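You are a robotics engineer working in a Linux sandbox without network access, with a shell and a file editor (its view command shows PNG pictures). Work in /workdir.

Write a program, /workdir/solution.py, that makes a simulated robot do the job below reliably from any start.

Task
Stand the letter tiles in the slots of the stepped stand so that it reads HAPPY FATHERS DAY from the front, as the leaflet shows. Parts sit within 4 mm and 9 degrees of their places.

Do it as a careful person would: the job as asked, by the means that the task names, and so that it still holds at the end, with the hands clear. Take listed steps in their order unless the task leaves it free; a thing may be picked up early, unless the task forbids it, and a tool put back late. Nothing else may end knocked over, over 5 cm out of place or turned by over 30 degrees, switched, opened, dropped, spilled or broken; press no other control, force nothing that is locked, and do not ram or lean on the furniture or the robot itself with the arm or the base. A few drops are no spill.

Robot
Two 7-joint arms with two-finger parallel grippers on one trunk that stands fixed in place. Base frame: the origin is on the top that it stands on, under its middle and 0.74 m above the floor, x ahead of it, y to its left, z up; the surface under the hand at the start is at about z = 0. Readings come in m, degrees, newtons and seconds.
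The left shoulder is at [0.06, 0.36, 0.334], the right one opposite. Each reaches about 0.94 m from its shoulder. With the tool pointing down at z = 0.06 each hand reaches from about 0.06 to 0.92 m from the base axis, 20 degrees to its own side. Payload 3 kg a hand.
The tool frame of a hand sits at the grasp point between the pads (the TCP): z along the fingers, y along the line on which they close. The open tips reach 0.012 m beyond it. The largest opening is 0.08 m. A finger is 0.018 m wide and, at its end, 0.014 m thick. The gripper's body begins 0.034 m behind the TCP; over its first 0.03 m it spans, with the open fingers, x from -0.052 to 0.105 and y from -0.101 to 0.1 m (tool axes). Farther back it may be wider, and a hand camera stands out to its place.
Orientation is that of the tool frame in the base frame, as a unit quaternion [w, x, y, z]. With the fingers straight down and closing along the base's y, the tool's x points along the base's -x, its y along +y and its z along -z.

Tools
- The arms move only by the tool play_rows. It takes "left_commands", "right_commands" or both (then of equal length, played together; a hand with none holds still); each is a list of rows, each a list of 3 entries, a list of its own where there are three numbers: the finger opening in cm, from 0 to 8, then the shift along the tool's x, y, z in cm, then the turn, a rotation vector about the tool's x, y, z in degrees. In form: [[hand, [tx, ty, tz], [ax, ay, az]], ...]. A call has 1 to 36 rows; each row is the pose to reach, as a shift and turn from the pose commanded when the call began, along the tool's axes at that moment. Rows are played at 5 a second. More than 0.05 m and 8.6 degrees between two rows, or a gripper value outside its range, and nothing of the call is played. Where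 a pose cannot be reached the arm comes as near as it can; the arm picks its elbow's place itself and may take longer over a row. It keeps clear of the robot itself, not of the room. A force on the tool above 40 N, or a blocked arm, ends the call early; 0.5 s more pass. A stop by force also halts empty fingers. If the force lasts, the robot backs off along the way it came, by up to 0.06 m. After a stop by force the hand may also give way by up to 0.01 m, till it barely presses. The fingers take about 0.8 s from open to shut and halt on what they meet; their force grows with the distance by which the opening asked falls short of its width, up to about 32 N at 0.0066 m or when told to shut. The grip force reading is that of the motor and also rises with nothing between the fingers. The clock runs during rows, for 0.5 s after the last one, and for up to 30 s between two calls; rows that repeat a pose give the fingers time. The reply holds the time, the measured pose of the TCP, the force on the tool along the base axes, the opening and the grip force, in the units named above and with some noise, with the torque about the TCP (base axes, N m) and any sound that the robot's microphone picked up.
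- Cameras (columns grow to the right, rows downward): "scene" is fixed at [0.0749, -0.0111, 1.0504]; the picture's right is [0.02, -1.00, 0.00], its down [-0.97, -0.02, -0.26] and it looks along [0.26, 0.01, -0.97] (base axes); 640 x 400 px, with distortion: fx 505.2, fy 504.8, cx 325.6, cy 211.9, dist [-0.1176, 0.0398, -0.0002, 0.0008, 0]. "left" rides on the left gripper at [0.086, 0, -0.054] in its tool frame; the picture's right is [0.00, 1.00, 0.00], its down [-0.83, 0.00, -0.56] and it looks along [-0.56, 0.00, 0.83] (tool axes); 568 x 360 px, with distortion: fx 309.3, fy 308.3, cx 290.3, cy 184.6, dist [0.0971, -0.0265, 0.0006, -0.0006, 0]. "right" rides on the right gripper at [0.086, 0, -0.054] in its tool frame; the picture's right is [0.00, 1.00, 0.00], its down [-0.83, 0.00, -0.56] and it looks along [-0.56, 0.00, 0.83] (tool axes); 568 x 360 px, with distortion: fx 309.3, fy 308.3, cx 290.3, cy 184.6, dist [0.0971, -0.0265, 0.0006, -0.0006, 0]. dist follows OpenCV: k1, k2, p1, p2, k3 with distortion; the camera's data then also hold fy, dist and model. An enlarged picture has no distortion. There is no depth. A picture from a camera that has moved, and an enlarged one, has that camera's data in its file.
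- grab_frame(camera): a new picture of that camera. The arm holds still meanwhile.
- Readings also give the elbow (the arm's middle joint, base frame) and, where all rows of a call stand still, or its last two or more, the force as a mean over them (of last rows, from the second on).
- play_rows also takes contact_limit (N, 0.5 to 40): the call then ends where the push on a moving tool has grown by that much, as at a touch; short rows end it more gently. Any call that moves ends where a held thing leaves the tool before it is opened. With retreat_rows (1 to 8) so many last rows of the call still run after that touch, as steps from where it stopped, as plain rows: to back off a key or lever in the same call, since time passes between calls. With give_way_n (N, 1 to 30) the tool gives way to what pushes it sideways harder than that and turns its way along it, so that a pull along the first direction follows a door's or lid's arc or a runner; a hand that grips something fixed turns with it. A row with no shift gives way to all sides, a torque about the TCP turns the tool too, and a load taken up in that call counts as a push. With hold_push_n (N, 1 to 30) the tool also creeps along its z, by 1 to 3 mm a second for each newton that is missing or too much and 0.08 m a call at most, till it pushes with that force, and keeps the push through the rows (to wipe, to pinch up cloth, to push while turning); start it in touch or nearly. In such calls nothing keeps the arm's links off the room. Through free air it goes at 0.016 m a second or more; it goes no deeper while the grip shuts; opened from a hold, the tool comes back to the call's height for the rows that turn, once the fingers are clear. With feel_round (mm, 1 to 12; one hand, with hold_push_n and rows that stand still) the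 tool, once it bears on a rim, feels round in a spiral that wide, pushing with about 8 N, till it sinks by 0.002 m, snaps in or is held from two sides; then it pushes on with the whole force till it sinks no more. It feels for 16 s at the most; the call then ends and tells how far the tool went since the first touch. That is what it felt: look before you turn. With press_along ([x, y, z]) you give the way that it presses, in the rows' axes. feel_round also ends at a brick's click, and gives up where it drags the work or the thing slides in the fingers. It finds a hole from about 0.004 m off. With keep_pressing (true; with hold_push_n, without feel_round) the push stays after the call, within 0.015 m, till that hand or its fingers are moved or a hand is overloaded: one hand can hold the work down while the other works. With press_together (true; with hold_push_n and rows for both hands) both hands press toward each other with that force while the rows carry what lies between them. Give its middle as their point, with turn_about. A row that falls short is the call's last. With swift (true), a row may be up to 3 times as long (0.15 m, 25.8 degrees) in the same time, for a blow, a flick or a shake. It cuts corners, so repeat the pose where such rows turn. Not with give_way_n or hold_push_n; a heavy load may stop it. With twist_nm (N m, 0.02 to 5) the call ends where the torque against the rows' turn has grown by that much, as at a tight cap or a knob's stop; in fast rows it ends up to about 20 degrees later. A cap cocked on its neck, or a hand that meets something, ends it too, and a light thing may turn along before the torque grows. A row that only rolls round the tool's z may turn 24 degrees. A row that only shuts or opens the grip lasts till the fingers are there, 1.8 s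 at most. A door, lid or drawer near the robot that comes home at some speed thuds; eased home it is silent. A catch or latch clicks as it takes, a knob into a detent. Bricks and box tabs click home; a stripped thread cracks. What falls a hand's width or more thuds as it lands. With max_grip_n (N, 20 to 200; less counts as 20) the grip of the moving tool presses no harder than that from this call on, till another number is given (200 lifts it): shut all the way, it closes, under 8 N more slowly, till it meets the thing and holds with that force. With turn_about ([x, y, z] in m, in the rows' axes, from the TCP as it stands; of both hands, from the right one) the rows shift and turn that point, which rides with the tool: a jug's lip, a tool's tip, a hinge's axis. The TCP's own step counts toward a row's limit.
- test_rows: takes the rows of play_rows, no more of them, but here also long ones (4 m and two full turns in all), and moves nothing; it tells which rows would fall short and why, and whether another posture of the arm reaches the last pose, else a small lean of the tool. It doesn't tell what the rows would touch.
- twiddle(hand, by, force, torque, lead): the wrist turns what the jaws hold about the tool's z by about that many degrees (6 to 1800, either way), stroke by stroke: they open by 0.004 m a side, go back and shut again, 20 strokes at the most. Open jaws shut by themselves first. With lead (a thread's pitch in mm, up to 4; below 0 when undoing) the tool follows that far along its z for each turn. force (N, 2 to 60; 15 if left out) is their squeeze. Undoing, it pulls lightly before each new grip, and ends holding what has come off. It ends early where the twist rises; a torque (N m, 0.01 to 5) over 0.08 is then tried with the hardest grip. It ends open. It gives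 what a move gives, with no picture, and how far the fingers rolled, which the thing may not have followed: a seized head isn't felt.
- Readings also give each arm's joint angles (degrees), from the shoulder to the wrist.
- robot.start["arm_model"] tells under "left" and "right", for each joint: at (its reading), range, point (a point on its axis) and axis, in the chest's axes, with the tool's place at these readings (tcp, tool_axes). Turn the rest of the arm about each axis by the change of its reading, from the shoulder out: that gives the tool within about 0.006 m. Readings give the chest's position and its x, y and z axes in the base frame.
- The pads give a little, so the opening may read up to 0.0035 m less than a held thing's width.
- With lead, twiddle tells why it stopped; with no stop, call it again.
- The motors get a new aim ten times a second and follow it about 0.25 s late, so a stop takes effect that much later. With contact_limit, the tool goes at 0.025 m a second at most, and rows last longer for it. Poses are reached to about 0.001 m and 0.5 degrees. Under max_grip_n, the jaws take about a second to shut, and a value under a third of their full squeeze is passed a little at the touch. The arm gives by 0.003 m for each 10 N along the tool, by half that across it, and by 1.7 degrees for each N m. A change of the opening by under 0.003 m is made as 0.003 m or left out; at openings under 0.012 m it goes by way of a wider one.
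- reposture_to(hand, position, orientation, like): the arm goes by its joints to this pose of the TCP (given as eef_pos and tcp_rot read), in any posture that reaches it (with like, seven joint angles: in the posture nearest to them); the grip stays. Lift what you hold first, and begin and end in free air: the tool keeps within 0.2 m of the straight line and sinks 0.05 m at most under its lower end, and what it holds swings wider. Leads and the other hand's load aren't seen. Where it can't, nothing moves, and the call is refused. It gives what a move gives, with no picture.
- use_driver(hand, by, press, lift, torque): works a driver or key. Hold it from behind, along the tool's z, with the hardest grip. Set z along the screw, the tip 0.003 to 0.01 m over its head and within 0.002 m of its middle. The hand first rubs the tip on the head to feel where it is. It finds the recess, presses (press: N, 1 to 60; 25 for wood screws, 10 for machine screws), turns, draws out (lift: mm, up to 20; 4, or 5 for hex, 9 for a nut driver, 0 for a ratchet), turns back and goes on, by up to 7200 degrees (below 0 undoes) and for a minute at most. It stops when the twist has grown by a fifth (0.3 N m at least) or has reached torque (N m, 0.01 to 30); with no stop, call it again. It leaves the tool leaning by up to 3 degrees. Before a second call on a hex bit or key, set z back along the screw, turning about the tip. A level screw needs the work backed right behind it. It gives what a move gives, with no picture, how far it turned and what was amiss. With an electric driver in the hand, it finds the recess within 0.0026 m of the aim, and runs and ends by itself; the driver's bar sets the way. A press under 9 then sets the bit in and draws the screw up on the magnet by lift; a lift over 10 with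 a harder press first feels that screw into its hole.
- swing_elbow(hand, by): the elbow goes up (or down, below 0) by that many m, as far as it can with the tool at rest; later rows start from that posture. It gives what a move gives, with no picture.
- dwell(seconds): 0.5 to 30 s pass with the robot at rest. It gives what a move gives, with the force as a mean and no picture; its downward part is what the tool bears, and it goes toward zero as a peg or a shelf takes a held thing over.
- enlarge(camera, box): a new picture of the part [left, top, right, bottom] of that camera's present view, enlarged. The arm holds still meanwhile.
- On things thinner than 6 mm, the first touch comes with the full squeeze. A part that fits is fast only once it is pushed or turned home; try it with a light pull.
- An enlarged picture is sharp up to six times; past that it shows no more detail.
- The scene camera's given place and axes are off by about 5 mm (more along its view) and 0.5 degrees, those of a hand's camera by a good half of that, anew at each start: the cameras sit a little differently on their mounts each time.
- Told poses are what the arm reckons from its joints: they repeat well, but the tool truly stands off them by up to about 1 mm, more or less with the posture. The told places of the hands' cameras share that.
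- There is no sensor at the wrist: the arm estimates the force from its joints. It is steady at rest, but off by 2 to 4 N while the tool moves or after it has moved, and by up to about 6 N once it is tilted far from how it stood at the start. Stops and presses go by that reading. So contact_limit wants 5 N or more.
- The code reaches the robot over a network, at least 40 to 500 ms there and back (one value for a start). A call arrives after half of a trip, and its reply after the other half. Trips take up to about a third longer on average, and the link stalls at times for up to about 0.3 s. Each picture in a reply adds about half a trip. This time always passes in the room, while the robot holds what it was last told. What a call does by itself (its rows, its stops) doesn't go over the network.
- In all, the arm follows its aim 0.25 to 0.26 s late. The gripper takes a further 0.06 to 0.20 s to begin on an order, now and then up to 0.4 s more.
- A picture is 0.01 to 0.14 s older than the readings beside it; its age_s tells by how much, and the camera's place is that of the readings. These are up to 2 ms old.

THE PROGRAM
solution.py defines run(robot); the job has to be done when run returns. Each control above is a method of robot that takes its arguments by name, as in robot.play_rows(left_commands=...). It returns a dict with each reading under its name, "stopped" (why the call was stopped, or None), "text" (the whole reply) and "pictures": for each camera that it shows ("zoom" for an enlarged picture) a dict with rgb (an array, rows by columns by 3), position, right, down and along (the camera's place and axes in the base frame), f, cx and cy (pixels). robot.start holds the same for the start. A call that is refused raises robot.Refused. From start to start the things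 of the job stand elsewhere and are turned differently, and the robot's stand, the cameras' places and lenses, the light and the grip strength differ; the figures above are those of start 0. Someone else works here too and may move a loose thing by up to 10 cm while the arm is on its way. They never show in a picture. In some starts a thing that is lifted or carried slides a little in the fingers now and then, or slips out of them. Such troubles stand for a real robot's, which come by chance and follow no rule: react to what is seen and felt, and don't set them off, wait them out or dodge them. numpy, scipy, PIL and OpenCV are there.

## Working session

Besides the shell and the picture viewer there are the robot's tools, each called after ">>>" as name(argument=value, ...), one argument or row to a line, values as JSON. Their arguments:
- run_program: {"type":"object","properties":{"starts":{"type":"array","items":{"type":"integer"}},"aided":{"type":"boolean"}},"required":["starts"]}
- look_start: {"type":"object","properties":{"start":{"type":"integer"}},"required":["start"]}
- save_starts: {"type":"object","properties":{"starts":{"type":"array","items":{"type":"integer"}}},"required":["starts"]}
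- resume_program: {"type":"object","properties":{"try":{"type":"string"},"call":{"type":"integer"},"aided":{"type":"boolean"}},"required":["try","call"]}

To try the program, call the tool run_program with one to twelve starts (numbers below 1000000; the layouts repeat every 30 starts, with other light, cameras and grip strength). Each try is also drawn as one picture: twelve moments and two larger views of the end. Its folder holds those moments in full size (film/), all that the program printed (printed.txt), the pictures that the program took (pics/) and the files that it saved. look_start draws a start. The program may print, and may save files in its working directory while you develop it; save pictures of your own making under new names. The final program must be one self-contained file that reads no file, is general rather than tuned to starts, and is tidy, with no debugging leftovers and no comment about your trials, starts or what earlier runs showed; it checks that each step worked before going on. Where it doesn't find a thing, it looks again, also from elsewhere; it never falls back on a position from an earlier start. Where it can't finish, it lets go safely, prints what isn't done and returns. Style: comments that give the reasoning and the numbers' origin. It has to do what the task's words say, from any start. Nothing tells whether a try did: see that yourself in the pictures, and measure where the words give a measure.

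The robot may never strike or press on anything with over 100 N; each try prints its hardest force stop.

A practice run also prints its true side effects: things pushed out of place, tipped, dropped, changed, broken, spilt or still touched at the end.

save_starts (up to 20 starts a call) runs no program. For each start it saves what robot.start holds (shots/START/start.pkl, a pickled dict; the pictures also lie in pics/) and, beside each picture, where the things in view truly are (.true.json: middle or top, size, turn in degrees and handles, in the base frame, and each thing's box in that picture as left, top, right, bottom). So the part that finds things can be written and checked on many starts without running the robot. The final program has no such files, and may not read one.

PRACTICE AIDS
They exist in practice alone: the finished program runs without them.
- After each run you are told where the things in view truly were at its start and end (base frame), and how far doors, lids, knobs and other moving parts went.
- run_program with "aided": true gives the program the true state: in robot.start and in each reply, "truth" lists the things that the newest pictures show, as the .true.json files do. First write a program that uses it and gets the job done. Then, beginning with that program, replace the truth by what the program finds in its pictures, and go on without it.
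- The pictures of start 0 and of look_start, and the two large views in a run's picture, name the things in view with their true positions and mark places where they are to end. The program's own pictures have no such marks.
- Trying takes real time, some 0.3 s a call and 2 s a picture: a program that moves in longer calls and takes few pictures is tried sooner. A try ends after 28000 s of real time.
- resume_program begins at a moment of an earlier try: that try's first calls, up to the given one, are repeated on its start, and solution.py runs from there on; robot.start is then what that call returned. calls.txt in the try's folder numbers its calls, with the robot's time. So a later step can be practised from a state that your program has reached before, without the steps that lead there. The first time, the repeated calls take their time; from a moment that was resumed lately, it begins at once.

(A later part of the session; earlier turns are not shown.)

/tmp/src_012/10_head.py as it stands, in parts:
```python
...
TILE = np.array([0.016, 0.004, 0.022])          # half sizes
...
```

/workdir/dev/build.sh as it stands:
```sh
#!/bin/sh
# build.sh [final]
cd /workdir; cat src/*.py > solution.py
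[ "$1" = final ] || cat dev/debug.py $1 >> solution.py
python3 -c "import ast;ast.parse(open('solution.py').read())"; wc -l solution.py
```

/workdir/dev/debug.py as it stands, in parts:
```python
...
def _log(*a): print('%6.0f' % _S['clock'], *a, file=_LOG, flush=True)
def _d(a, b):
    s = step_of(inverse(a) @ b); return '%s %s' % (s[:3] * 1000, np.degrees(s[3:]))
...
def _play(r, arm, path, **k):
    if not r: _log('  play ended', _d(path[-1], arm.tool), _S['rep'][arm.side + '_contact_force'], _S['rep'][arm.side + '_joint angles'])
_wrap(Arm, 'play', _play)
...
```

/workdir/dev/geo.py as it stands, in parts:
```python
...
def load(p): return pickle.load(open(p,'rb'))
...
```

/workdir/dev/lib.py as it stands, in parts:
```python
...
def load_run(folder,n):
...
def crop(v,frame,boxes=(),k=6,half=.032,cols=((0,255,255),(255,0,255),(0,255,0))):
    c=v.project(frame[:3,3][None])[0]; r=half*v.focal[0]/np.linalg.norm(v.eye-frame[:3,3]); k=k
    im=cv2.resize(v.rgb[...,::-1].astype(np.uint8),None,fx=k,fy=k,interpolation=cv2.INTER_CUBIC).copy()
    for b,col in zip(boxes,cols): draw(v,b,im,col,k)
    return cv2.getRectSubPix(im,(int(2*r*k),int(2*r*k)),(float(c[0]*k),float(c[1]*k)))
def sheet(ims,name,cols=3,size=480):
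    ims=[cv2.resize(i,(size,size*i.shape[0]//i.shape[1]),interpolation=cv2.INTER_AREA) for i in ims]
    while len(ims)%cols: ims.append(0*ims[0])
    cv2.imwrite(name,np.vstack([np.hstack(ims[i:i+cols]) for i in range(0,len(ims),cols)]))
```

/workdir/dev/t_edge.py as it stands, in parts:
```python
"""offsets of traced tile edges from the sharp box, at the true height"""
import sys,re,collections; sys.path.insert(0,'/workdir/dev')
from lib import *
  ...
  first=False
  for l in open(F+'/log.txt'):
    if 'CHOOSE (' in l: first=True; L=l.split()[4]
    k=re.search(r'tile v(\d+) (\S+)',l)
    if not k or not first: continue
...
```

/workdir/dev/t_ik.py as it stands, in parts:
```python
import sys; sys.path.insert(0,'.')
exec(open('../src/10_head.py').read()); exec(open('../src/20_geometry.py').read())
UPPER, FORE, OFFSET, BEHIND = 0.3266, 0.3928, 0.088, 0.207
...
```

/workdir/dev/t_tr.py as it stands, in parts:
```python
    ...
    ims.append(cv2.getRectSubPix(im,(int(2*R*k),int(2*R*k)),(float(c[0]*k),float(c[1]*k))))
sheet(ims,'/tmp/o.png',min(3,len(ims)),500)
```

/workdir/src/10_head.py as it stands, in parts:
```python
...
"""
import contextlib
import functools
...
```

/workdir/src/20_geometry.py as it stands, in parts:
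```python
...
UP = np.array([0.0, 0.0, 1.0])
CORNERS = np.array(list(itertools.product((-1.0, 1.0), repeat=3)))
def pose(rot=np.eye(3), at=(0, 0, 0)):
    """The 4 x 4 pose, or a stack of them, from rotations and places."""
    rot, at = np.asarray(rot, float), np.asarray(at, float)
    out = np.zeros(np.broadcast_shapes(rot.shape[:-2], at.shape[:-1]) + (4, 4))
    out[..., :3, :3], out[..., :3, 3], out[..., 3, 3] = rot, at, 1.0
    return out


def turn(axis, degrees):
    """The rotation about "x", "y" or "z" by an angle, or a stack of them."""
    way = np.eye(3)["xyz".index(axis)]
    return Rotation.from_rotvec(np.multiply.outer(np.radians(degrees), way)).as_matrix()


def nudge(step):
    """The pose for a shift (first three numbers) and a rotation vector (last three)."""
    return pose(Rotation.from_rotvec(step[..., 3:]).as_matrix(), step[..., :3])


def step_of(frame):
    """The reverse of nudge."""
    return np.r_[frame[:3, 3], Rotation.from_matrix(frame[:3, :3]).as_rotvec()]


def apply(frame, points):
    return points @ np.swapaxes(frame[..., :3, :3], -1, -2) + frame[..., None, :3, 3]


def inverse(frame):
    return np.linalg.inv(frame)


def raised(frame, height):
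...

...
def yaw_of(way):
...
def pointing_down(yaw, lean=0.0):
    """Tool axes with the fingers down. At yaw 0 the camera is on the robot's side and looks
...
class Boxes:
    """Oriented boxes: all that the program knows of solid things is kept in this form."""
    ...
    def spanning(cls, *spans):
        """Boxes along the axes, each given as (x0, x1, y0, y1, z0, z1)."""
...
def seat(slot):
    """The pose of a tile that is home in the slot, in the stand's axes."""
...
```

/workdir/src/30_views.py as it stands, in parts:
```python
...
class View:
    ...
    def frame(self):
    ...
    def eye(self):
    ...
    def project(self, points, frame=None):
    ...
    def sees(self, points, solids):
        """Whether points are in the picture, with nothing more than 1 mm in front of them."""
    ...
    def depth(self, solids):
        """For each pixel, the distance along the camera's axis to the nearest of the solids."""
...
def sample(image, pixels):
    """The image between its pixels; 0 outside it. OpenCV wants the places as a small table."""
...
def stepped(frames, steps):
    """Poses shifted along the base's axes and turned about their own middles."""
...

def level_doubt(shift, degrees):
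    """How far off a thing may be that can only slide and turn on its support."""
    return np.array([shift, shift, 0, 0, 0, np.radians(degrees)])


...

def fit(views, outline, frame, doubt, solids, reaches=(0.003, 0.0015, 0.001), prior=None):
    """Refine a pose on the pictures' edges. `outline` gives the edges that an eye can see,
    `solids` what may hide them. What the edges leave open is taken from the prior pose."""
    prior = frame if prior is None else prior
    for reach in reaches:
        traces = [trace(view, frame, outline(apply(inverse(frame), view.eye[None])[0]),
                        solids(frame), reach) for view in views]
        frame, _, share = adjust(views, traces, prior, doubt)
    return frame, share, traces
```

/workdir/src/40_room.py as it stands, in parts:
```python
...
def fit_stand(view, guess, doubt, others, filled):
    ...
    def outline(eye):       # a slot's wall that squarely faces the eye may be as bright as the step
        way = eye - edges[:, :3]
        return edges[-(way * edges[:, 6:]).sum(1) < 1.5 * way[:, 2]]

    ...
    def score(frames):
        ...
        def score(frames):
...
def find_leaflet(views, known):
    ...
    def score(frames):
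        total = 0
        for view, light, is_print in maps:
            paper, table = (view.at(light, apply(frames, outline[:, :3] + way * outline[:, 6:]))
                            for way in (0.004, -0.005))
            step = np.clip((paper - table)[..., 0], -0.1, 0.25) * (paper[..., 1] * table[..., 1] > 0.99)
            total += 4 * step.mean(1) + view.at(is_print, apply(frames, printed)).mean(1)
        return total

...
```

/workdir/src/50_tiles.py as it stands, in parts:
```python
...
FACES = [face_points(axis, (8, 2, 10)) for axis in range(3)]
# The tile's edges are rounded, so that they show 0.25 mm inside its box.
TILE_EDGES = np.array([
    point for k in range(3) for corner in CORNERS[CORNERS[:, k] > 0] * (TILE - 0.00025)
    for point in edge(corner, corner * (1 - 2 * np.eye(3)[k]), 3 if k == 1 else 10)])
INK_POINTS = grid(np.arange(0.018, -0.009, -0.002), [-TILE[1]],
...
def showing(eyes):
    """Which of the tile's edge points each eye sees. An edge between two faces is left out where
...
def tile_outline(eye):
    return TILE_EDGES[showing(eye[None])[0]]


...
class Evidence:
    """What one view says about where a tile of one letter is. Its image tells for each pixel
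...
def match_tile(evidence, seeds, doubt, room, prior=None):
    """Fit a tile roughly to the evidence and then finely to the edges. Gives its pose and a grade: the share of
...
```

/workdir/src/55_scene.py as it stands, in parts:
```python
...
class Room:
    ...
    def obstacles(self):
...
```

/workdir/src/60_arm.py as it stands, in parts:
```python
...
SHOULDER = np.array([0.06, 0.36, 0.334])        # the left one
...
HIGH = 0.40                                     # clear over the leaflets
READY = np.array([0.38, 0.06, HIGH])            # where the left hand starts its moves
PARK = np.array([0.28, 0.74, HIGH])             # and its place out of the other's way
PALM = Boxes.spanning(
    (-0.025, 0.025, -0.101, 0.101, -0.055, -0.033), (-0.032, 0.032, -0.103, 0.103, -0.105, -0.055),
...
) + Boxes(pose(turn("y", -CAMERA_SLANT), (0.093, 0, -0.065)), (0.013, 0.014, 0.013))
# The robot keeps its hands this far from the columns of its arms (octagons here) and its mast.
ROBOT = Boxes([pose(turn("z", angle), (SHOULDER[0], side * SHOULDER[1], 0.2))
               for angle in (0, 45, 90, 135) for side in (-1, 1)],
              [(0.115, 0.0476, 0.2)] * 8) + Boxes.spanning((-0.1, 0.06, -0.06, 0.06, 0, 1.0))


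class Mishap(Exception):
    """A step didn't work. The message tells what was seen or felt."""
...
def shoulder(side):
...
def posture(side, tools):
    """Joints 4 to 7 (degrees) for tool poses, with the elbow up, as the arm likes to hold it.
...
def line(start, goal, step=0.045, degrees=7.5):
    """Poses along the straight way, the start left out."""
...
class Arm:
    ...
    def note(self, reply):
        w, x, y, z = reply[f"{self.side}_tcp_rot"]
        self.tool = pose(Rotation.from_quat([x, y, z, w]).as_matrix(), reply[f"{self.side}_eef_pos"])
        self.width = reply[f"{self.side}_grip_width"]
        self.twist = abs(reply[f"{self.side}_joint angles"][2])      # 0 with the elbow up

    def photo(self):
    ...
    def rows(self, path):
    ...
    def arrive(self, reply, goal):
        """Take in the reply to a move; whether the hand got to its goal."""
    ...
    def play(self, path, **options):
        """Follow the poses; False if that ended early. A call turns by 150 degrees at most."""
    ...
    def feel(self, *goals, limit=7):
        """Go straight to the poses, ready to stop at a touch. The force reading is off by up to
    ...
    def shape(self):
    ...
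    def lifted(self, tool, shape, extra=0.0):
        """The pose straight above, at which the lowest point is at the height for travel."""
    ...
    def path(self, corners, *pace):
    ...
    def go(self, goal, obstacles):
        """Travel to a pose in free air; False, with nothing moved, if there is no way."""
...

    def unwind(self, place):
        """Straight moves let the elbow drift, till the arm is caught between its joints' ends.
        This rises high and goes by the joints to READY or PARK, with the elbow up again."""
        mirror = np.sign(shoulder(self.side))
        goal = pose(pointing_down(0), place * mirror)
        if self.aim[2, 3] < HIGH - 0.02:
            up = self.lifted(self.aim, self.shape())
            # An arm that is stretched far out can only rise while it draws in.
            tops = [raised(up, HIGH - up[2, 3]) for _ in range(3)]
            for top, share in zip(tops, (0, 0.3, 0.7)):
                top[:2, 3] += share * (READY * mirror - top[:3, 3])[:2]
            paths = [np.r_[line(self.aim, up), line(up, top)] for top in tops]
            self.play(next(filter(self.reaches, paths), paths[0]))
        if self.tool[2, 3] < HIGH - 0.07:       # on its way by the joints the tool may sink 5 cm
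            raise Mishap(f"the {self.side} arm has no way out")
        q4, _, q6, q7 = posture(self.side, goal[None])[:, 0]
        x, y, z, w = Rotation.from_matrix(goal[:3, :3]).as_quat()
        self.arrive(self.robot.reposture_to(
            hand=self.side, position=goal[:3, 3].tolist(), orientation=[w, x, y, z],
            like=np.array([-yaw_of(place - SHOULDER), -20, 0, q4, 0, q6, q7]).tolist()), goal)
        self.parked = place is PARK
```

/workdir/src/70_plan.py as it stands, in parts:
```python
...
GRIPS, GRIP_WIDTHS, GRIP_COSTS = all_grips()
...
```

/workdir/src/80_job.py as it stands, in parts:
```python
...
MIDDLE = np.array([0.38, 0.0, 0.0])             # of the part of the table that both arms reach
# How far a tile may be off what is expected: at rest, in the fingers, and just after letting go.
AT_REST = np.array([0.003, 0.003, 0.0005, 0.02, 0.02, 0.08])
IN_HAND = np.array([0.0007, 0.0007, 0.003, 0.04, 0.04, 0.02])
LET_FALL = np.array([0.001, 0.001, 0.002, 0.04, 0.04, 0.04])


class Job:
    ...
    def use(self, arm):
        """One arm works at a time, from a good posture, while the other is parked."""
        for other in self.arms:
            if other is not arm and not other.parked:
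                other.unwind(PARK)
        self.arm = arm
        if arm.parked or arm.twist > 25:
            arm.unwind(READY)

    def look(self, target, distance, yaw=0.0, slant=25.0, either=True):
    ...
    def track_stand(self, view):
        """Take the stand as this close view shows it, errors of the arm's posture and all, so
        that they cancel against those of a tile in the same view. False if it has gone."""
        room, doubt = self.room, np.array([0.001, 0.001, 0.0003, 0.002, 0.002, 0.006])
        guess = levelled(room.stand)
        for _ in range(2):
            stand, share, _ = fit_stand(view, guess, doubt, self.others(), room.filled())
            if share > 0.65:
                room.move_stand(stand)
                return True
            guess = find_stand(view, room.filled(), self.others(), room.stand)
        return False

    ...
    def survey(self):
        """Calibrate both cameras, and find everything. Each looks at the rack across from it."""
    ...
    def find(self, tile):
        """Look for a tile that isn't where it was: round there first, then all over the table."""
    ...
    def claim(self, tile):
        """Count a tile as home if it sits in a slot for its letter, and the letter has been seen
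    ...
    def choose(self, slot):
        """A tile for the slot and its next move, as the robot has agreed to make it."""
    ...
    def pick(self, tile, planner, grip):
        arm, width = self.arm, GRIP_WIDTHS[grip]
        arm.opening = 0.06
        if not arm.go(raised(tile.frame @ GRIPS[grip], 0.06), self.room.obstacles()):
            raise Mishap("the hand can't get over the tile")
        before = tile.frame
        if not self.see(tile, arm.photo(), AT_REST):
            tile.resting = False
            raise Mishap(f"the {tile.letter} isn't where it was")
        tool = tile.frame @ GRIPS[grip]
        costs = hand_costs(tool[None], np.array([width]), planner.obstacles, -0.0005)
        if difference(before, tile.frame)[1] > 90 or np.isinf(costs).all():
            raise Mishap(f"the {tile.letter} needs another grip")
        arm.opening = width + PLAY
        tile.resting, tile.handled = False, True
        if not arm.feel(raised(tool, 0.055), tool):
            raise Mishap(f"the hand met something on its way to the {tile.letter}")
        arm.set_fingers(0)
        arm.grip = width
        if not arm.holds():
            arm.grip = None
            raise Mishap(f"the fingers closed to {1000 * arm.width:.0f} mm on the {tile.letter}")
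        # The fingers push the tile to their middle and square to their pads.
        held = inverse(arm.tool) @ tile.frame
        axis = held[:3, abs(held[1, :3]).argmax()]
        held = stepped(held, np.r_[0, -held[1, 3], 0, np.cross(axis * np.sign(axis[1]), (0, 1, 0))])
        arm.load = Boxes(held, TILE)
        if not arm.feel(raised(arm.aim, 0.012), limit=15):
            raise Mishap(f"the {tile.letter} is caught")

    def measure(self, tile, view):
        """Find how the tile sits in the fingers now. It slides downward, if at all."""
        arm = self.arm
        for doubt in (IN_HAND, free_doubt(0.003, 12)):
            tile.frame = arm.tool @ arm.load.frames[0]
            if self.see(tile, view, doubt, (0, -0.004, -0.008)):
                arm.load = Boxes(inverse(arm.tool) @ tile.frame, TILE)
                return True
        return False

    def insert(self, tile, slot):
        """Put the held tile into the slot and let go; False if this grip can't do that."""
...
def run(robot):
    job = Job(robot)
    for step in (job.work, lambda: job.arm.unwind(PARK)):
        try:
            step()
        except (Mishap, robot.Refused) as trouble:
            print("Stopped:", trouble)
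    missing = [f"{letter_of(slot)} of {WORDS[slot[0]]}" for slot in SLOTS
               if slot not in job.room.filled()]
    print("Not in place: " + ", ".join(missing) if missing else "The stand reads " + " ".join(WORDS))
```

```bash
cd /workdir && cp -r src src_v2 && python3 - <<'E'
import re
def sub(f,a,b,n=1):
    s=open(f).read(); assert s.count(a)>=1,(f,a); open(f,'w').write(s.replace(a,b) if n==0 else s.replace(a,b,n))
f='src/30_views.py'
s=open(f).read()
i=s.index('def level_doubt'); 
s=s[:i]+'''def doubts(shifts, degrees, axes=np.eye(3)):
    """How far off a pose may be: six steps, along and about three axes (the columns)."""
    return np.r_[shifts, np.radians(degrees)][:, None] * np.kron(np.eye(2), axes.T)


def level_doubt(shift, degrees):
    """For a thing that can only slide and turn on its support."""
    return doubts((shift, shift, 0), (0, 0, degrees))


def free_doubt(shift, degrees):
    return doubts([shift] * 3, [degrees] * 3)


def climb(score, seeds, doubt, keep=30, rounds=14):
    """The pose of highest score, and that score. The best seeds each climb on their own by
    random steps that shrink, so that look-alike poses are all followed to their peaks."""
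    rng = np.random.default_rng(0)
    values = np.concatenate([score(seeds[i:i + 2000]) for i in range(0, len(seeds), 2000)])
    best = seeds[np.argsort(-values)[:keep]]
    for size in np.geomspace(1, 0.1, rounds):
        steps = rng.normal(size=(len(best), 24, 6)) @ doubt * size
        steps[:, 0] = 0
        tried = stepped(np.repeat(best, 24, 0), steps.reshape(-1, 6))
        values = score(tried).reshape(len(best), 24)
        best = tried[np.arange(len(best)) * 24 + values.argmax(1)]
    return best[values.max(1).argmax()], values.max()


def edge(start, end, count, bright=(0, 0, 0)):
    """Points along an edge. Each comes with the edge's direction, a direction across it (if one
    side is special), and whether that side is known to be the brighter."""
    way = np.subtract(end, start)
    return [np.r_[start + way * t, way / np.linalg.norm(way), bright, np.any(bright)]
            for t in np.linspace(0.1, 0.9, count)]


Trace = collections.namedtuple("Trace", "points pixels normals sides found")


def trace(view, frame, outline, solids, reach):
    """Look across each visible edge point of a thing at `frame` for the edge in the picture."""
    outline = outline[view.sees(apply(frame, outline[:, :3]), solids)]
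    points = apply(frame, outline[:, :3])
    pixels = view.project(points)
    along, aside = (view.project(apply(frame, outline[:, :3] + 1e-3 * way)) - pixels
                    for way in (outline[:, 3:6], outline[:, 6:9]))
    along /= np.linalg.norm(along, axis=1, keepdims=True) + 1e-9
    normals = along[:, ::-1] * [-1, 1]
    sides = np.sign((aside * normals).sum(1))
    distance = np.linalg.norm(points - view.eye, axis=1, keepdims=True)
    span = np.maximum(2, reach * view.focal[0] / distance)
    offsets = np.arange(-span.max(initial=2) - 2, span.max(initial=2) + 2, 0.25)
    across = pixels[:, None] + offsets[:, None] * normals[:, None]
    profile = sum(sample(view.rgb, across + k * along[:, None]) for k in (-1.2, 0, 1.2)) / 3
    slope = 4 * ndimage.gaussian_filter1d(profile, 2.5, axis=1, order=1)
    strength = np.where(outline[:, 9:], sides[:, None] * slope[..., 0],
                        np.linalg.norm(slope, axis=2) / 1.7)
    before, after = np.roll(strength, 1, 1), np.roll(strength, -1, 1)
    peaks = (strength >= before) & (strength > after) & (abs(offsets) <= span)
    merit = np.where(peaks, strength * np.exp(-(offsets / span) ** 2), 0)
    k = (np.arange(len(points)), merit.argmax(1))
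    bend = np.minimum(before[k] - 2 * strength[k] + after[k], -1e-6)
    offset = offsets[k[1]] + 0.25 * np.clip(0.5 * (before[k] - after[k]) / bend, -1, 1)
    # Grain makes slopes of up to about 2 grey levels a pixel.
    return Trace(outline[:, :3], pixels + offset[:, None] * normals, normals, sides, merit[k] > 2)


def adjust(views, traces, frame, doubt, mount_doubt=np.zeros((6, 6))):
    """The pose near `frame`, and the change of the camera's mount, that lay a thing's edges on
    the traced ones; also the share of its edge points that then lie within a pixel. Blur makes
    an outline swell or shrink by some 0.3 pixels; that is fitted too, or it would pass for depth."""
    def misses(x):
        thing, mount = stepped(frame, x[:6] @ doubt), nudge(x[6:12] @ mount_doubt)
        return np.concatenate([
            ((view.project(apply(thing, t.points), view.frame @ mount) - t.pixels)
             * t.normals).sum(1) + 0.3 * x[12] * t.sides for view, t in zip(views, traces)])

    free = np.r_[doubt.any(1), mount_doubt.any(1), True]
    found, x = np.concatenate([t.found for t in traces]), np.zeros(13)
    for tolerance in (16, 4, 2, 1, 0.5, 0.5):       # pixels; larger misses count less and less
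        miss = misses(x)
        slopes = np.stack([(misses(x + 0.01 * e) - miss) * 100 if used else 0 * miss
                           for e, used in zip(np.eye(13), free)], 1)
        weighted = slopes.T * found / (tolerance ** 2 + miss ** 2)
        x -= np.linalg.solve(weighted @ slopes + np.eye(13), weighted @ miss + x)
    share = (found & (abs(misses(x)) < 1)).sum() / max(len(found), 20)
    return stepped(frame, x[:6] @ doubt), nudge(x[6:12] @ mount_doubt), share


'''+s[s.index('def fit(views'):]
open(f,'w').write(s)
sub('src/10_head.py','import contextlib','import collections\nimport contextlib')
sub('src/40_room.py',"edges[:, 6:]).sum(1)","edges[:, 6:9]).sum(1)")
sub('src/40_room.py',"way * outline[:, 6:]))","way * outline[:, 6:9]))")
f='src/50_tiles.py'
sub(f,'''# The tile's edges are rounded, so that they show 0.25 mm inside its box.
TILE_EDGES = np.array([
    point for k in range(3) for corner in CORNERS[CORNERS[:, k] > 0] * (TILE - 0.00025)
''','''# The tile's edges are rounded. These points lie on the middles of the roundings.
ROUNDING = 0.001
TILE_EDGES = np.array([
    point for k in range(3)
    for corner in CORNERS[CORNERS[:, k] > 0] * (TILE - ROUNDING * (1 - np.sqrt(0.5)))
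''')
sub(f,'''    return TILE_EDGES[showing(eye[None])[0]]
''','''    """The edge points that an eye sees. The outline lies where its rays graze the roundings."""
    edges = TILE_EDGES[showing(eye[None])[0]]
    middle = np.sign(edges[:, :3]) * (edges[:, 3:6] == 0) * np.sqrt(0.5)
    graze = np.cross(edges[:, 3:6], eye - edges[:, :3])
    graze *= (np.sign((graze * middle).sum(1)) / np.linalg.norm(graze, axis=1))[:, None]
    outer = (graze * middle).min(1, keepdims=True) >= 0
    edges[:, :3] += ROUNDING * (graze - middle) * outer
    edges[:, 6:9] = graze * outer
    return edges
''')
E
cat > dev/t_hand.py <<'E'
"""at-rest hard fit -> predicted in-hand pose vs. in-hand fits (slide only / 3 dof)"""
import sys,re; sys.path.insert(0,'/workdir/dev')
from lib import *
def held_doubt(tool,across,deg):
    y=tool[:3,1]; x=np.cross(y,UP); x/=np.linalg.norm(x)
    return doubts((across,0.0005,0.003),(0.3,deg,0.3),np.c_[x,y,np.cross(x,y)])
def fitt(v,r,L,prior,doubt,lifts=(0,)):
    ev=Evidence(v,L,r,np.linalg.norm(v.eye-prior[:3,3]))
    return match_tile([ev],raised(prior,np.repeat(lifts,6//len(lifts))),doubt,r,prior)
for F in sys.argv[1:]:
  state=0; cnt=0
  for l in open(F+'/log.txt'):
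    if 'CHOOSE (' in l: state=1; L=l.split()[4]; g=int(re.search(r' g(\d+) ',l).group(1))
    k=re.search(r'tile v(\d+) (\S+)',l)
    if not k or not state: continue
    n=int(k.group(1)); v,r=load_run(F,n); f=v.fit
    t=min([t for t in v.d['truth'] if 'tile' in t['name']],key=lambda t:np.linalg.norm(f[:3,3]-t['centre']),default=None)
    if t is None: state=0; continue
    tt=min([t for t in r.tiles if t.letter==L],key=lambda t:np.linalg.norm(t.frame[:3,3]-f[:3,3])*(1 if t.resting else .01)); tt.resting=False
    if state==1:
        if t['tilt']!=0 or t['centre'][2] not in(.027,.022) or cnt>17: state=0; continue
        p=pose(turn('z',yaw_of(f[:3,0])),[*f[:2,3],t['centre'][2]])
        new,g0=fitt(v,r,L,p,level_doubt(.003,5)); old=f; state=2; e0=(new[:3,3]-t['centre'])@v.tool[:3,:2]*1000
    else:
        state=0
        if not len(v.d['load']): continue
        cnt+=1; prior=v.tool@v.d['load'][0]@inverse(old)@new; out=''
        for d in (held_doubt(v.tool,.00015,.15),held_doubt(v.tool,.002,3)):
            h,g1=fitt(v,r,L,prior,d,(0,-.004,-.008)); y=v.tool[:3,1]; A=np.c_[np.cross(y,UP),y,UP]
            out+=' | %.2f %s %4.1f true%s'%(g1,((h-prior)[:3,3]@A*1000).round(1),np.degrees(Rotation.from_matrix(h[:3,:3]@prior[:3,:3].T).as_rotvec()@y),((h[:3,3]-t['centre'])@A*1000).round(1)[::2])
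        print(n,L,'xyz'[abs(GRIPS[g][:3,1]).argmax()],'%.2f'%g0,e0.round(1),out)
E
python3 dev/t_hand.py runs/014_start5 runs/014_start11 runs/014_start0 | sed 's/  */ /g'
```

```text
28 H x 0.80 [ 1.4 -0.6] | 0.95 [0.1 0.2 0.7] 0.0 true[-2. 1.4] | 1.00 [ 2.1 0.2 -1.5] 0.9 true[ 0. -0.8]
32 P x 0.93 [-0.5 -0.3] | 0.84 [-0.1 0. -0.4] 0.2 true[0. 0.5] | 0.98 [ 0.1 0. -0.5] 1.5 true[0.2 0.4]
37 Y x 0.91 [1.1 0.4] | 0.95 [0.1 0.4 0.8] 0.1 true[-1.8 1. ] | 1.00 [ 1.1 0.4 -0.7] 0.5 true[-0.8 -0.5]
43 A x 0.93 [2.4 1.4] | 0.93 [ 0. 0. -0.7] 0.0 true[-1.2 0.9] | 0.96 [ 0.8 0. -1.2] 0.5 true[-0.5 0.5]
54 F x 0.91 [ 0. -0.4] | 0.96 [-0.1 -0.6 -3.9] 0.2 true[-0.1 0.2] | 0.96 [ 0.1 -0.6 -4.2] 1.0 true[ 0.1 -0.1]
59 T x 0.98 [ 0.1 -0.3] | 0.91 [-0. 0.4 -2.6] 0.2 true[-0.4 0.7] | 0.98 [ 0.4 0.4 -3. ] 1.2 true[0.1 0.3]
68 T x 0.96 [-0.3 -0.3] | 0.84 [-0.1 0.1 -1.2] 0.2 true[ 0.4 -0.6] | 1.00 [-0.3 0. -1.1] 1.3 true[ 0.2 -0.5]
73 E x 0.93 [-0.2 -0.2] | 0.76 [-0.1 0.1 -0.6] 0.2 true[ 0.8 -1. ] | 0.95 [-0. 0.1 -0.6] 1.7 true[ 0.9 -1. ]
77 S x 0.88 [0.5 0.6] | 1.00 [-0.2 0.6 -3.4] -0.1 true[-2.1 -2.9] | 0.95 [-0.5 0.7 -1.4] -0.4 true[-2.5 -0.9]
80 S x 1.00 [1.9 1.9] | 1.00 [ 0.1 0.2 -0.2] -0.0 true[-1.8 -0.6] | 0.98 [ 1.7 0.2 -1.6] -1.6 true[-0.3 -2. ]
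84 A y 0.98 [ 1.9 -0. ] | 0.96 [ 0. 0.3 -1.8] 0.0 true[ 0. -0.1] | 0.96 [ 0.3 0.3 -1.9] 0.1 true[ 0.3 -0.3]
104 A y 0.98 [ 0.7 -0.1] | 0.97 [-0. -0.2 -2.7] 0.1 true[-0.5 0.1] | 1.00 [ 0.1 -0.2 -3. ] 0.8 true[-0.4 -0.2]
113 A y 1.00 [ 0.2 -0.1] | 0.92 [ 0. -0.9 1. ] -0.0 true[-0.5 0.6] | 0.92 [ 0.4 -0.8 0.6] 0.2 true[-0.1 0.2]
122 A y 1.00 [-0.3 0.5] | 1.00 [-0. -0.9 0.1] 0.1 true[-0.1 0.3] | 1.00 [-0.4 -0.9 0. ] 0.6 true[-0.4 0.2]
131 A y 0.92 [ 0.7 -0.2] | 1.00 [ 0. -0.5 1.1] 0.0 true[-0.8 1. ] | 1.00 [ 0.7 -0.5 0.4] 0.5 true[-0.1 0.3]
140 A y 1.00 [ 0.1 -0.6] | 0.92 [-0. 0.9 0.5] 0.1 true[0. 0.7] | 1.00 [ 0.5 0.9 -0.2] 0.9 true[ 0.6 -0. ]
149 A y 1.00 [0.3 0.1] | 0.90 [-0. 0.6 0. ] 0.1 true[-0.2 0.2] | 0.97 [-0.5 0.6 0. ] 0.8 true[-0.6 0.1]
158 A y 1.00 [ 0.3 -0.1] | 0.90 [0. 0.5 0.7] -0.1 true[-0.2 0.3] | 1.00 [0. 0.5 1.2] 0.5 true[-0.2 0.8]
17 H x 0.82 [0.5 1. ] | 0.82 [-0.1 0.5 -1. ] 0.2 true[-0.1 -1.1] | 0.98 [-0.7 0.5 -0.1] 0.8 true[-0.7 -0.2]
26 H x 0.84 [-0.1 1.3] | 0.95 [ 0. 0.5 -0.2] 0.0 true[ 0.4 -0.3] | 0.95 [ 0.3 0.5 -0.5] 0.1 true[ 0.7 -0.6]
30 P y 0.89 [ 1.4 -0.8] | 0.97 [ 0.1 0.3 -0.1] 0.1 true[-1.7 0.2] | 1.00 [ 0.9 0.3 -0.6] 0.5 true[-0.8 -0.3]
68 Y x 1.00 [0.4 0.6] | 1.00 [ 0.5 -0. -3.3] 0.2 true[-0.1 -3.7] | 1.00 [1.1 0. 0.4] -1.0 true[0.5 0. ]
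76 A y 1.00 [ 1.4 -0.5] | 1.00 [ 0. -0.1 1. ] 0.0 true[-1.2 1.1] | 1.00 [ 1.1 -0. -0.6] 0.6 true[-0.1 -0.5]
85 A y 0.94 [0.2 0.6] | 1.00 [-0. 0.2 0.1] 0.0 true[-0. 0.] | 1.00 [-0.3 0.2 0.2] 0.1 true[-0.3 0.2]
96 F y 0.98 [ 0.4 -0.4] | 0.84 [-0. -0.9 -3.9] -0.0 true[-0.5 0.5] | 0.90 [ 0.8 -0.9 -6.1] -3.0 true[ 0.3 -1.7]
99 F y 0.98 [ 1. -0.3] | 0.88 [ 0.1 -1. 0.5] -0.0 true[-1.5 0.6] | 0.98 [ 1.4 -0.9 -1. ] 0.7 true[-0.2 -0.9]
104 T x 0.89 [0.8 0.3] | 0.90 [ 0. -0.6 -0.2] 0.0 true[-1.7 0.2] | 0.90 [ 1.7 -0.6 -1.1] 1.5 true[-0. -0.7]
108 E x 0.86 [ 0.4 -0.9] | 0.75 [-0.1 0.1 -1.8] 0.2 true[-0.1 -2.1] | 0.93 [ 0.1 -0. -1.9] 1.6 true[-0. -2.2]
117 S x 0.91 [ 1. -0.7] | 0.90 [ 0.1 -0.6 -0.3] -0.0 true[-0.5 -0.8] | 0.90 [ 1.6 -0.6 -0.6] -0.1 true[ 1. -1.1]
120 S x 0.82 [0.2 0.7] | 0.79 [0. 0.4 0. ] 0.0 true[0.5 0. ] | 0.79 [ 0.7 0.4 -0.6] 0.4 true[ 1.1 -0.6]
124 A y 0.98 [0.6 0.7] | 0.93 [ 0. -0.1 0.4] -0.1 true[-0.5 -0.3] | 1.00 [ 0.7 -0.1 0.1] -0.9 true[ 0.2 -0.6]
129 H x 0.93 [-0.1 0.1] | 0.93 [-0. 0.8 -0.5] 0.0 true[-0.3 -0.3] | 0.93 [ 0.1 0.8 -0.5] 0.3 true[-0.2 -0.3]
132 H y 1.00 [-0. 1.1] | 1.00 [-0. 0.4 -0.7] 0.0 true[-0.1 -0.2] | 1.00 [-0.4 0.4 -0.4] 0.0 true[-0.4 0.1]
137 D x 1.00 [0.9 0.4] | 0.88 [0.1 0.1 0.7] -0.2 true[-1.4 1.2] | 0.98 [ 1. 0.1 -0.2] -0.5 true[-0.5 0.4]
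141 Y x 0.80 [ 0.6 -0.7] | 0.77 [-0. -0.1 -1.1] 0.2 true[-0.7 -1.4] | 0.95 [ 0.1 -0.1 -1.2] 1.1 true[-0.6 -1.5]
147 P y 0.93 [1. 0.6] | 1.00 [ 0.1 -0.1 0.5] -0.0 true[-1.2 -0. ] | 1.00 [ 0.6 -0.1 0.3] -0.0 true[-0.7 -0.3]
17 H x 0.84 [0.1 0.5] | 0.91 [0.1 0.6 0.2] -0.1 true[-1. 0.5] | 0.95 [ 1.2 0.5 -0.6] 0.0 true[ 0.1 -0.3]
21 P x 0.95 [0.1 1. ] | 0.79 [ 0.1 0.7 -0.4] -0.2 true[-0.7 -0.8] | 1.00 [ 0.3 0.6 -0.5] -1.1 true[-0.5 -0.9]
25 Y x 0.91 [ 0.6 -0.1] | 1.00 [-0. 0.5 0.7] 0.1 true[-0.3 0.8] | 0.98 [ 1.3 0.4 -0.4] 1.2 true[ 1. -0.3]
30 A x 1.00 [-0.2 1.1] | 0.98 [-0.1 0.1 -1.7] -0.0 true[-0.3 -1.2] | 1.00 [-0.5 0.1 -0.7] -0.0 true[-0.7 -0.2]
```

```bash
cd /workdir && python3 - <<'E'
def sub(f,a,b,n=1):
    s=open(f).read(); assert s.count(a)>=1,(f,a); open(f,'w').write(s.replace(a,b) if n==0 else s.replace(a,b,n))
f='src/60_arm.py'
sub(f,'''READY = np.array([0.38, 0.06, HIGH])            # where the left hand starts its moves
PARK = np.array([0.28, 0.74, HIGH])             # and its place out of the other's way
''','''READY = np.array([0.33, 0.08, HIGH])            # where the left hand starts its moves
# Its place out of the other's way. An arm that points ahead turns its shoulder's slim side to the rack.
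PARK = np.array([0.30, 0.36, 0.75])
''')
sub(f,'''# The robot keeps its hands this far from the columns of its arms (octagons here) and its mast.
ROBOT = Boxes([pose(turn("z", angle), (SHOULDER[0], side * SHOULDER[1], 0.2))
               for angle in (0, 45, 90, 135) for side in (-1, 1)],
              [(0.115, 0.0476, 0.2)] * 8) + Boxes.spanning((-0.1, 0.06, -0.06, 0.06, 0, 1.0))
''','''# The robot keeps its hands 105 mm from the axes of its arms' feet, 90 mm from the slimmer columns
# over them (both octagons here, with a margin), and away from its mast.
ROBOT = Boxes(*zip(*[
    (pose(turn("z", angle), SHOULDER * (1, side, 0) + UP * top / 2), (wide, 0.414 * wide, top / 2))
    for angle in (0, 45, 90, 135) for side in (-1, 1) for wide, top in ((0.11, 0.2), (0.095, 0.42))
])) + Boxes.spanning((-0.1, 0.06, -0.06, 0.06, 0, 1.0))
''')
sub(f,'''        self.twist = abs(reply[f"{self.side}_joint angles"][2])      # 0 with the elbow up
''','''        self.joints = reply[f"{self.side}_joint angles"]
''')
s=open(f).read(); i=s.index('    def unwind(self')
s=s[:i]+'''    def get_ready(self, obstacles):
        """Go to READY. Straight moves let the elbow drift, till the arm is caught between its
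        joints' ends, so it is set upright there. Only there, high up and far from the wall, is it
        safe to go by the joints: the hand may swing 0.2 m off its line."""
        place = READY * np.sign(shoulder(self.side))
        ready, self.parked = pose(pointing_down(0), place), False
        for _ in range(5):
            way = place - self.aim[:3, 3]
            nearer = [pose(at=way * (share, share, 1)) @ self.aim for share in (1, 0.6, 0.3)]
            if any(self.go(goal, obstacles) for goal in [ready] + nearer):
                break
            self.feel(pose(at=0.03 * way / max(np.linalg.norm(way), 0.03)) @ self.aim)
        else:
            raise Mishap(f"the {self.side} arm has no way out")
        q4, _, q6, q7 = posture(self.side, ready[None])[:, 0]
        upright = np.array([-yaw_of(READY - SHOULDER), -28, 0, q4, 0, q6, q7])
        if abs(upright - self.joints).max() > 15:
            x, y, z, w = Rotation.from_matrix(ready[:3, :3]).as_quat()
            self.arrive(self.robot.reposture_to(hand=self.side, position=place.tolist(),
                                                orientation=[w, x, y, z], like=upright.tolist()), ready)

    def park(self, obstacles):
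        self.get_ready(obstacles)
        self.parked = self.go(pose(pointing_down(0), PARK * np.sign(shoulder(self.side))), obstacles)
'''
open(f,'w').write(s)
f='src/80_job.py'
sub(f,'''# How far a tile may be off what is expected: at rest, in the fingers, and just after letting go.
AT_REST = np.array([0.003, 0.003, 0.0005, 0.02, 0.02, 0.08])
IN_HAND = np.array([0.0007, 0.0007, 0.003, 0.04, 0.04, 0.02])
LET_FALL = np.array([0.001, 0.001, 0.002, 0.04, 0.04, 0.04])
''','''# One view tells little about a tile's distance, so what is known beforehand has to fix that.
# A tile in or on a slot is where the slot is, and only its height and its lean are in doubt.
IN_SLOT = doubts((0.0005, 0.0005, 0.003), (2, 2, 1.5))


def rest_doubt(frame):
    """A tile that rests squarely keeps its height; one that leans on something may not."""
    return level_doubt(0.003, 5) if abs(frame[2, :3]).max() > 0.9999 else free_doubt(0.001, 3)


def grip_doubt(tool, across, degrees):
    """Between the pads a tile may slide down, and it may be off across that or turned."""
    level = np.cross(tool[:3, 1], UP) / np.linalg.norm(tool[:2, 1])
    return doubts((across, 0.0005, 0.003), (0.3, degrees, 0.3),
                  np.c_[level, tool[:3, 1], np.cross(level, tool[:3, 1])])
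''')
sub(f,'''                other.unwind(PARK)
        self.arm = arm
        if arm.parked or arm.twist > 25:
            arm.unwind(READY)
''','''                other.park(self.room.obstacles())
        self.arm = arm
        if arm.parked or abs(arm.joints[2]) > 25:       # joint 3 reads 0 with the elbow up
            arm.get_ready(self.room.obstacles())
''')
sub(f,"np.array([0.001, 0.001, 0.0003, 0.002, 0.002, 0.006])","doubts((0.001, 0.001, 0.0005), (0.1, 0.1, 0.35))")
sub(f,"LET_FALL","IN_SLOT",0)
sub(f,"arm.photo(), AT_REST)","arm.photo(), rest_doubt(before))")
sub(f,'''    def measure(self, tile, view):
        """Find how the tile sits in the fingers now. It slides downward, if at all."""
        arm = self.arm
        for doubt in (IN_HAND, free_doubt(0.003, 12)):
''','''    def measure(self, tile, view, in_the_open=True):
        """Find how the tile sits in the fingers now. Where others may hide its foot, only a slide
        can be told. If nothing near the expected pose fits, it may have been twisted."""
        arm = self.arm
        likely = (0.0012, 1.5) if in_the_open else (0.00015, 0.15)
        for doubt in (grip_doubt(arm.tool, *likely), grip_doubt(arm.tool, 0.004, 12)):
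''')
sub(f,"lambda: job.arm.unwind(PARK)","lambda: job.arm.park(job.room.obstacles())")
E
cat > dev/x_ins.py <<'E'

def _exp(robot):
    job=Job(robot); job.survey(); room=job.room
    for slot,closing,letter in (((0,0),0,'H'),((0,2),1,'P')):
        global GRIP_COSTS
        keep=GRIP_COSTS; GRIP_COSTS=GRIP_COSTS+1.0*(abs(GRIPS[:,:3,1]).argmax(1)!=closing)
        tile,planner,arm,grip,place,into=job.choose(slot); GRIP_COSTS=keep
        job.pick(tile,planner,grip)
        def near(off=np.zeros(3),h=0.015): return raised(room.stand@seat(slot)@pose(at=off),h)@inverse(arm.load.frames[0])
        def high():
            arm.go(arm.lifted(near(h=.035),arm.shape()),room.obstacles()); v=arm.photo(); job.measure(tile,v); job.track_stand(v)
        high(); arm.feel(near(h=.03),near()); v=arm.photo(); job.measure(tile,v,False); job.track_stand(v)
        U=np.eye(3)[1-closing]; V=np.eye(3)[closing]
        trials=[('A',U*0),('A',U*.8),('A',U*-1.2),('B',U*1.2),('B',U*-2),('C',U*2),('D',U*-2),('D',U*3),('B',V*1.5),('D',V*-3)]
        for m,off in trials:
            st,ld=room.stand,arm.load.frames[0]; off=off/1000; t0=_S['clock']
            arm.feel(near(off)); down=(arm.aim[:3,:3].T@-UP).tolist(); note=''
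            if m in 'AB': arm.feel(near(off,.001),limit=6 if m=='A' else 12)
            else:
                arm.feel(near(off,.001),limit=6)
                k=dict(hold_push_n=6,press_along=down); 
                if m=='D': k['feel_round']=3.5
                rep=robot.play_rows(**arm.rows([arm.aim]*(12 if m=='C' else 2)),**k); arm.note(rep); arm.aim=arm.tool
                note=rep['text'][:rep['text'].find('_eef_pos')-5].replace('\n',' ')[:230]+' '+str(rep['stopped'])[:60]
            rel=step_of(inverse(st@seat(slot))@arm.tool@ld)[:3]*1000; F=_S['rep'][arm.side+'_contact_force']; dt=_S['clock']-t0
            arm.play(line(arm.aim,raised(arm.aim,.016),.004)); v=arm.photo(); job.measure(tile,v,True); job.track_stand(v)
            _log('TRIAL','xy'[closing],m,off*1000,'ended',rel,'F',F,'t%.0f'%dt,'| stand',_d(st,room.stand),'tile',_d(ld,arm.load.frames[0]),note)
        job.insert(tile,slot); job.claim(tile)
_run=_exp
E
sh dev/build.sh dev/x_ins.py
```

```text
1751 solution.py
```

>>> run_program(
  starts=[0],
  aided=true,
)

```text
start 0: the program ran to its end; ended at 341 s after 216 calls; force stops 0; side effects: none; picture: runs/016_start0/film.png
truly, at the start (base frame, m): letter stand middle [0.363, -0.005, 0.039], turned 83.0 degrees; letter tile middle [0.25, 0.218, 0.027], turned -90.0 degrees; letter tile middle [0.335, -0.301, 0.027], turned -90.0 degrees; letter tile middle [0.42, 0.311, 0.027], turned -90.0 degrees; letter tile middle [0.25, -0.27, 0.027], turned -90.0 degrees; letter tile middle [0.25, 0.28, 0.027], turned -90.0 degrees; letter tile middle [0.25, -0.208, 0.027], turned -90.0 degrees; letter tile middle [0.335, 0.218, 0.027], turned -90.0 degrees; letter tile middle [0.335, -0.239, 0.027], turned -90.0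 degrees; letter tile middle [0.335, 0.28, 0.027], turned -90.0 degrees; letter tile middle [0.42, -0.239, 0.027], turned -90.0 degrees; letter tile middle [0.335, 0.342, 0.027], turned -90.0 degrees; letter tile middle [0.25, -0.332, 0.027], turned -90.0 degrees; letter tile middle [0.42, 0.249, 0.027], turned -90.0 degrees; letter tile middle [0.25, 0.342, 0.027], turned -90.0 degrees; letter tile middle [0.42, -0.301, 0.027], turned -90.0 degrees
truly, at the end (base frame, m): letter stand middle [0.363, -0.005, 0.039], turned 82.0 degrees; letter tile middle [0.25, 0.218, 0.027], turned -90.0 degrees; letter tile middle [0.335, -0.301, 0.027], turned -90.0 degrees; letter tile middle [0.42, 0.311, 0.027], turned -90.0 degrees; letter tile middle [0.325, 0.0, 0.089], turned 83.0 degrees; letter tile middle [0.25, 0.28, 0.027], turned -90.0 degrees; letter tile middle [0.25, -0.208, 0.027], turned -90.0 degrees; letter tile middle [0.335, 0.218, 0.027], turned -90.0 degrees; letter tile middle [0.335, -0.239, 0.027], turned -90.0 degrees; letter tile middle [0.314, -0.08, 0.089], turned 83.0 degrees; letter tile middle [0.42, -0.239, 0.027], turned -90.0 degrees; letter tile middle [0.25, -0.332, 0.027], turned -90.0 degrees; letter tile middle [0.42, 0.249, 0.027], turned -90.0 degrees; letter tile middle [0.42, -0.301, 0.027], turned -90.0 degrees; leaflet middle [0.604, -0.088, 0.133], turned -94.0 degrees
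clock 341 cpu 35 pics 48
```

```bash
cd /workdir && grep -e TRIAL -e CHOOSE -e calibrate -e claim runs/016_start0/log.txt | sed 's/  */ /g; s/\[ /[/g' | cut -c1-380
```

```text
 30 calibrate True [3.9 -1.5 -4.4] [-0.3 -0.1 -0.2] [364. -4. 0.] z[0. 0. 10.] y[-10. 1. 0.] yaw 82.49
 64 calibrate True [-0.1 0.2 -4.5] [0.2 0.1 -0.1] [363. -5. 0.] z[0. 0. 10.] y[-10. 1. 0.] yaw 82.51
 99 CHOOSE (0, 0) H [335. 281. 27.] z[0. 0. 10.] y[10. -0. 0.] read right x lean 20 front g183 slot
 130 TRIAL x A [0. 0. 0.] ended [0. -0.2 0.7] F [-1.8, -0.1, -1.6] t3 | stand [-0.2 -0.3 -0.1] [-0. 0.1 0. ] tile [-0.3 0. -0.2] [-0. -0. -0.] 
 134 TRIAL x A [0. 0.8 0. ] ended [-0.1 0.9 0.6] F [-1.7, 0.3, -2.7] t3 | stand [0.2 0. 0.3] [0. -0. -0.] tile [0.4 -0.3 0.1] [0.1 -0. -0. ] 
 139 TRIAL x A [-0. -1.2 -0. ] ended [-0.4 -0.6 9.1] F [-1.0, 1.9, 1.3] t3 | stand [-0.2 0.2 -0.1] [-0. -0. 0.] tile [-0.5 -0. -0.1] [-0.1 0. -0. ] 
 145 TRIAL x B [0. 1.2 0. ] ended [0.3 0.4 1. ] F [-1.2, 2.4, -1.0] t4 | stand [0.1 0.1 0.2] [0.1 0. 0. ] tile [0.2 -0.2 0.2] [-0.4 0. -0. ] 
 150 TRIAL x B [-0. -2. -0.] ended [0.6 -1.5 9.2] F [-1.0, 0.9, -2.7] t3 | stand [0. -0.3 -0.2] [-0. -0. -0.] tile [0.2 0.5 0.1] [0.6 0. -0. ] 
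 158 TRIAL x C [0. 2. 0.] ended [0.3 0.9 7.4] F [5.0, 1.2, 3.1] t7 | stand [-0.2 0.1 0.1] [0. -0. 0.] tile [-0.3 -0.7 -0.2] [-1.1 0.1 -0. ] clock: 156.2 None
 166 TRIAL x D [-0. -2. -0.] ended [-0.6 -0.7 -0.4] F [-0.9, 1.2, 1.9] t7 | stand [0.2 -0.1 -0.2] [-0.1 -0. -0. ] tile [0.1 -1. 0.1] [-3.6 -0. 0. ] clock: 164.5 stopped in row 2 (right hand): it sank and bears again, or i
 188 TRIAL x D [0. 3. 0.] ended [-0.3 0.7 9.7] F [-2.1, 4.6, 6.0] t20 | stand [-0.8 0.2 0.2] [-0. 0. 0.1] tile [-0.2 2.9 1.3] [3.1 0.1 -0. ] clock: 186.1 None
 193 TRIAL x B [1.5 0. 0. ] ended [0.9 -0.5 9.7] F [-1.1, 1.1, 3.5] t4 | stand [-0. 0. 0.] [0.1 0. -0. ] tile [0.1 0.5 -0.3] [2.2 -0.1 0. ] 
 204 TRIAL x D [-3. -0. -0.] ended [-0.7 -0.4 -0.5] F [-1.3, 2.3, 0.6] t8 | stand [0.2 -0.1 -0.1] [-0. -0. -0.] tile [0. -0.8 0.2] [-1.3 -0. 0. ] clock: 201.9 stopped in row 2 (right hand): it sank and bears again, or i
 217 claim H (0, 0) True
 233 CHOOSE (0, 2) P [251. -270. 27.] z[0. 0. 10.] y[10. 0. 0.] left x lean 10 front g181 slot
 264 TRIAL y A [0. 0. 0.] ended [-0.2 -0.1 8.3] F [-0.3, -0.9, -2.1] t3 | stand [0.1 0.1 -0.3] [0. -0. -0.] tile [0.1 0.1 -0.1] [-0. -0.1 0.1] 
 269 TRIAL y A [0.8 0. 0. ] ended [0.6 -0.3 8.4] F [0.1, 1.6, -2.3] t4 | stand [0. -0.4 0.1] [-0. 0. 0.] tile [0. -0.2 0.1] [0. -0. 0.] 
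 274 TRIAL y A [-1.2 -0. -0. ] ended [-0.7 -0.4 9.1] F [-2.2, 1.5, 0.2] t4 | stand [0.3 -0. -0.1] [0. -0. 0.] tile [0.2 0. -0.1] [0.3 0. -0. ] 
 280 TRIAL y B [1.2 0. 0. ] ended [0.3 0.2 8. ] F [-1.0, -1.5, -1.3] t4 | stand [-0.5 0.3 0.2] [-0.1 0. -0. ] tile [-0.1 0.3 0.3] [0.1 -0. 0.1] 
 285 TRIAL y B [-2. -0. -0.] ended [-1.5 -0.3 9.4] F [-1.3, -0.3, -1.2] t4 | stand [0.3 -0. -0.2] [-0. -0. -0.] tile [0. 0.1 -0. ] [0.8 -0. 0. ] 
 293 TRIAL y C [2. 0. 0.] ended [0.5 0.1 -0.2] F [-0.1, -4.9, 2.8] t7 | stand [0.4 0.1 0.1] [0.1 0. -0.1] tile [-0.1 0. -0.1] [0.3 0.1 -0.1] clock: 291.9 None
 301 TRIAL y D [-2. -0. -0.] ended [-0.4 0.6 -1.1] F [-1.5, 0.5, -0.8] t6 | stand [-0.2 -0.2 -0. ] [-0. 0. 0.] tile [-0.2 0. 0.2] [-0.2 -0. 0. ] clock: 299.6 stopped in row 2 (left hand): it sank and bears again, or is
 310 TRIAL y D [3. 0. 0.] ended [0.3 0.3 -1. ] F [0.6, -0.7, 0.0] t7 | stand [0.1 0. -0.1] [0. 0. 0.] tile [0.3 0.1 0.2] [0.4 -0. -0. ] clock: 308.4 stopped in row 2 (left hand): it sank and bears again, or is
 314 TRIAL y B [0. 1.5 0. ] ended [-0.4 1.1 8.4] F [0.2, -1.4, -0.7] t3 | stand [0. 0. 0.] [-0. 0. -0.] tile [-0.1 -0. 0.1] [-0.1 0. 0. ] 
 324 TRIAL y D [-0. -3. -0.] ended [0.5 0.2 -0.8] F [-1.7, -1.4, -0.3] t8 | stand [-0. 0.1 0.1] [0.1 0. -0. ] tile [-0.2 0.1 0.4] [0.7 -0. -0. ] clock: 322.5 stopped in row 2 (left hand): it sank and bears again, or is
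 341 claim P (0, 2) True
```

```bash
cd /workdir
cat > dev/t_held.py <<'E'
"""re-fit logged views from the logged prior with the present code: t_held.py RUN letter n..."""
import sys,re; sys.path.insert(0,'/workdir/dev')
from lib import *
F,L=sys.argv[1:3]; ims=[]
for n in map(int,sys.argv[3:]):
    v,r=load_run(F,n); f=v.fit; held=len(v.d['load'])>0
    t=min([t for t in v.d['truth'] if 'tile' in t['name']],key=lambda t:np.linalg.norm(f[:3,3]-t['centre']))
    tt=min([t for t in r.tiles if t.letter==L],key=lambda t:np.linalg.norm(t.frame[:3,3]-f[:3,3])*(1 if t.resting else .01)); tt.resting=False
    p=v.tool@v.d['load'][0] if held else tt.frame
    if not held and t['tilt']==0: p=pose(turn('z',yaw_of(p[:3,0])),[*p[:2,3],t['centre'][2]])
    ev=Evidence(v,L,r,np.linalg.norm(v.eye-p[:3,3]))
    h,g=match_tile([ev],raised(p,np.repeat((0,-.004,-.008) if held else (0,0,0),2)),grip_doubt(v.tool,.0012,1.5) if held else rest_doubt(p),r,p)
    print(n,'H' if held else '-','%.2f'%g,((h[:3,3]-t['centre'])@h[:3,:3]*1000).round(1),np.degrees(np.arcsin(h[2,:2])).round(1),'true',t['tilt'])
    a=crop(v,h,[Boxes(h,TILE)],k=4,half=.04); v.rgb=np.dstack([ev.image*127+128]*3); b=crop(v,h,[],k=4,half=.04); ims.append((a,b))
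sheet([i[0] for i in ims]+[i[1] for i in ims],'/tmp/o.png',len(ims),300)
E
python3 dev/t_held.py runs/014_start5 D 210 211 213 215 216
```

```text
210 - 1.00 [-0.1 -0.1  0. ] [0. 0.] true 0
211 H 0.43 [-0.4  0.5  1.7] [-0.1  3.2] true 1
213 - 0.79 [-0.  -1.2  0. ] [0. 0.] true 0
215 H 0.59 [-0.2 -0.  -1.3] [-0.   2.2] true 2
216 H 0.85 [-0.4 -0.4 -1.5] [0.5 3.6] true 1
```

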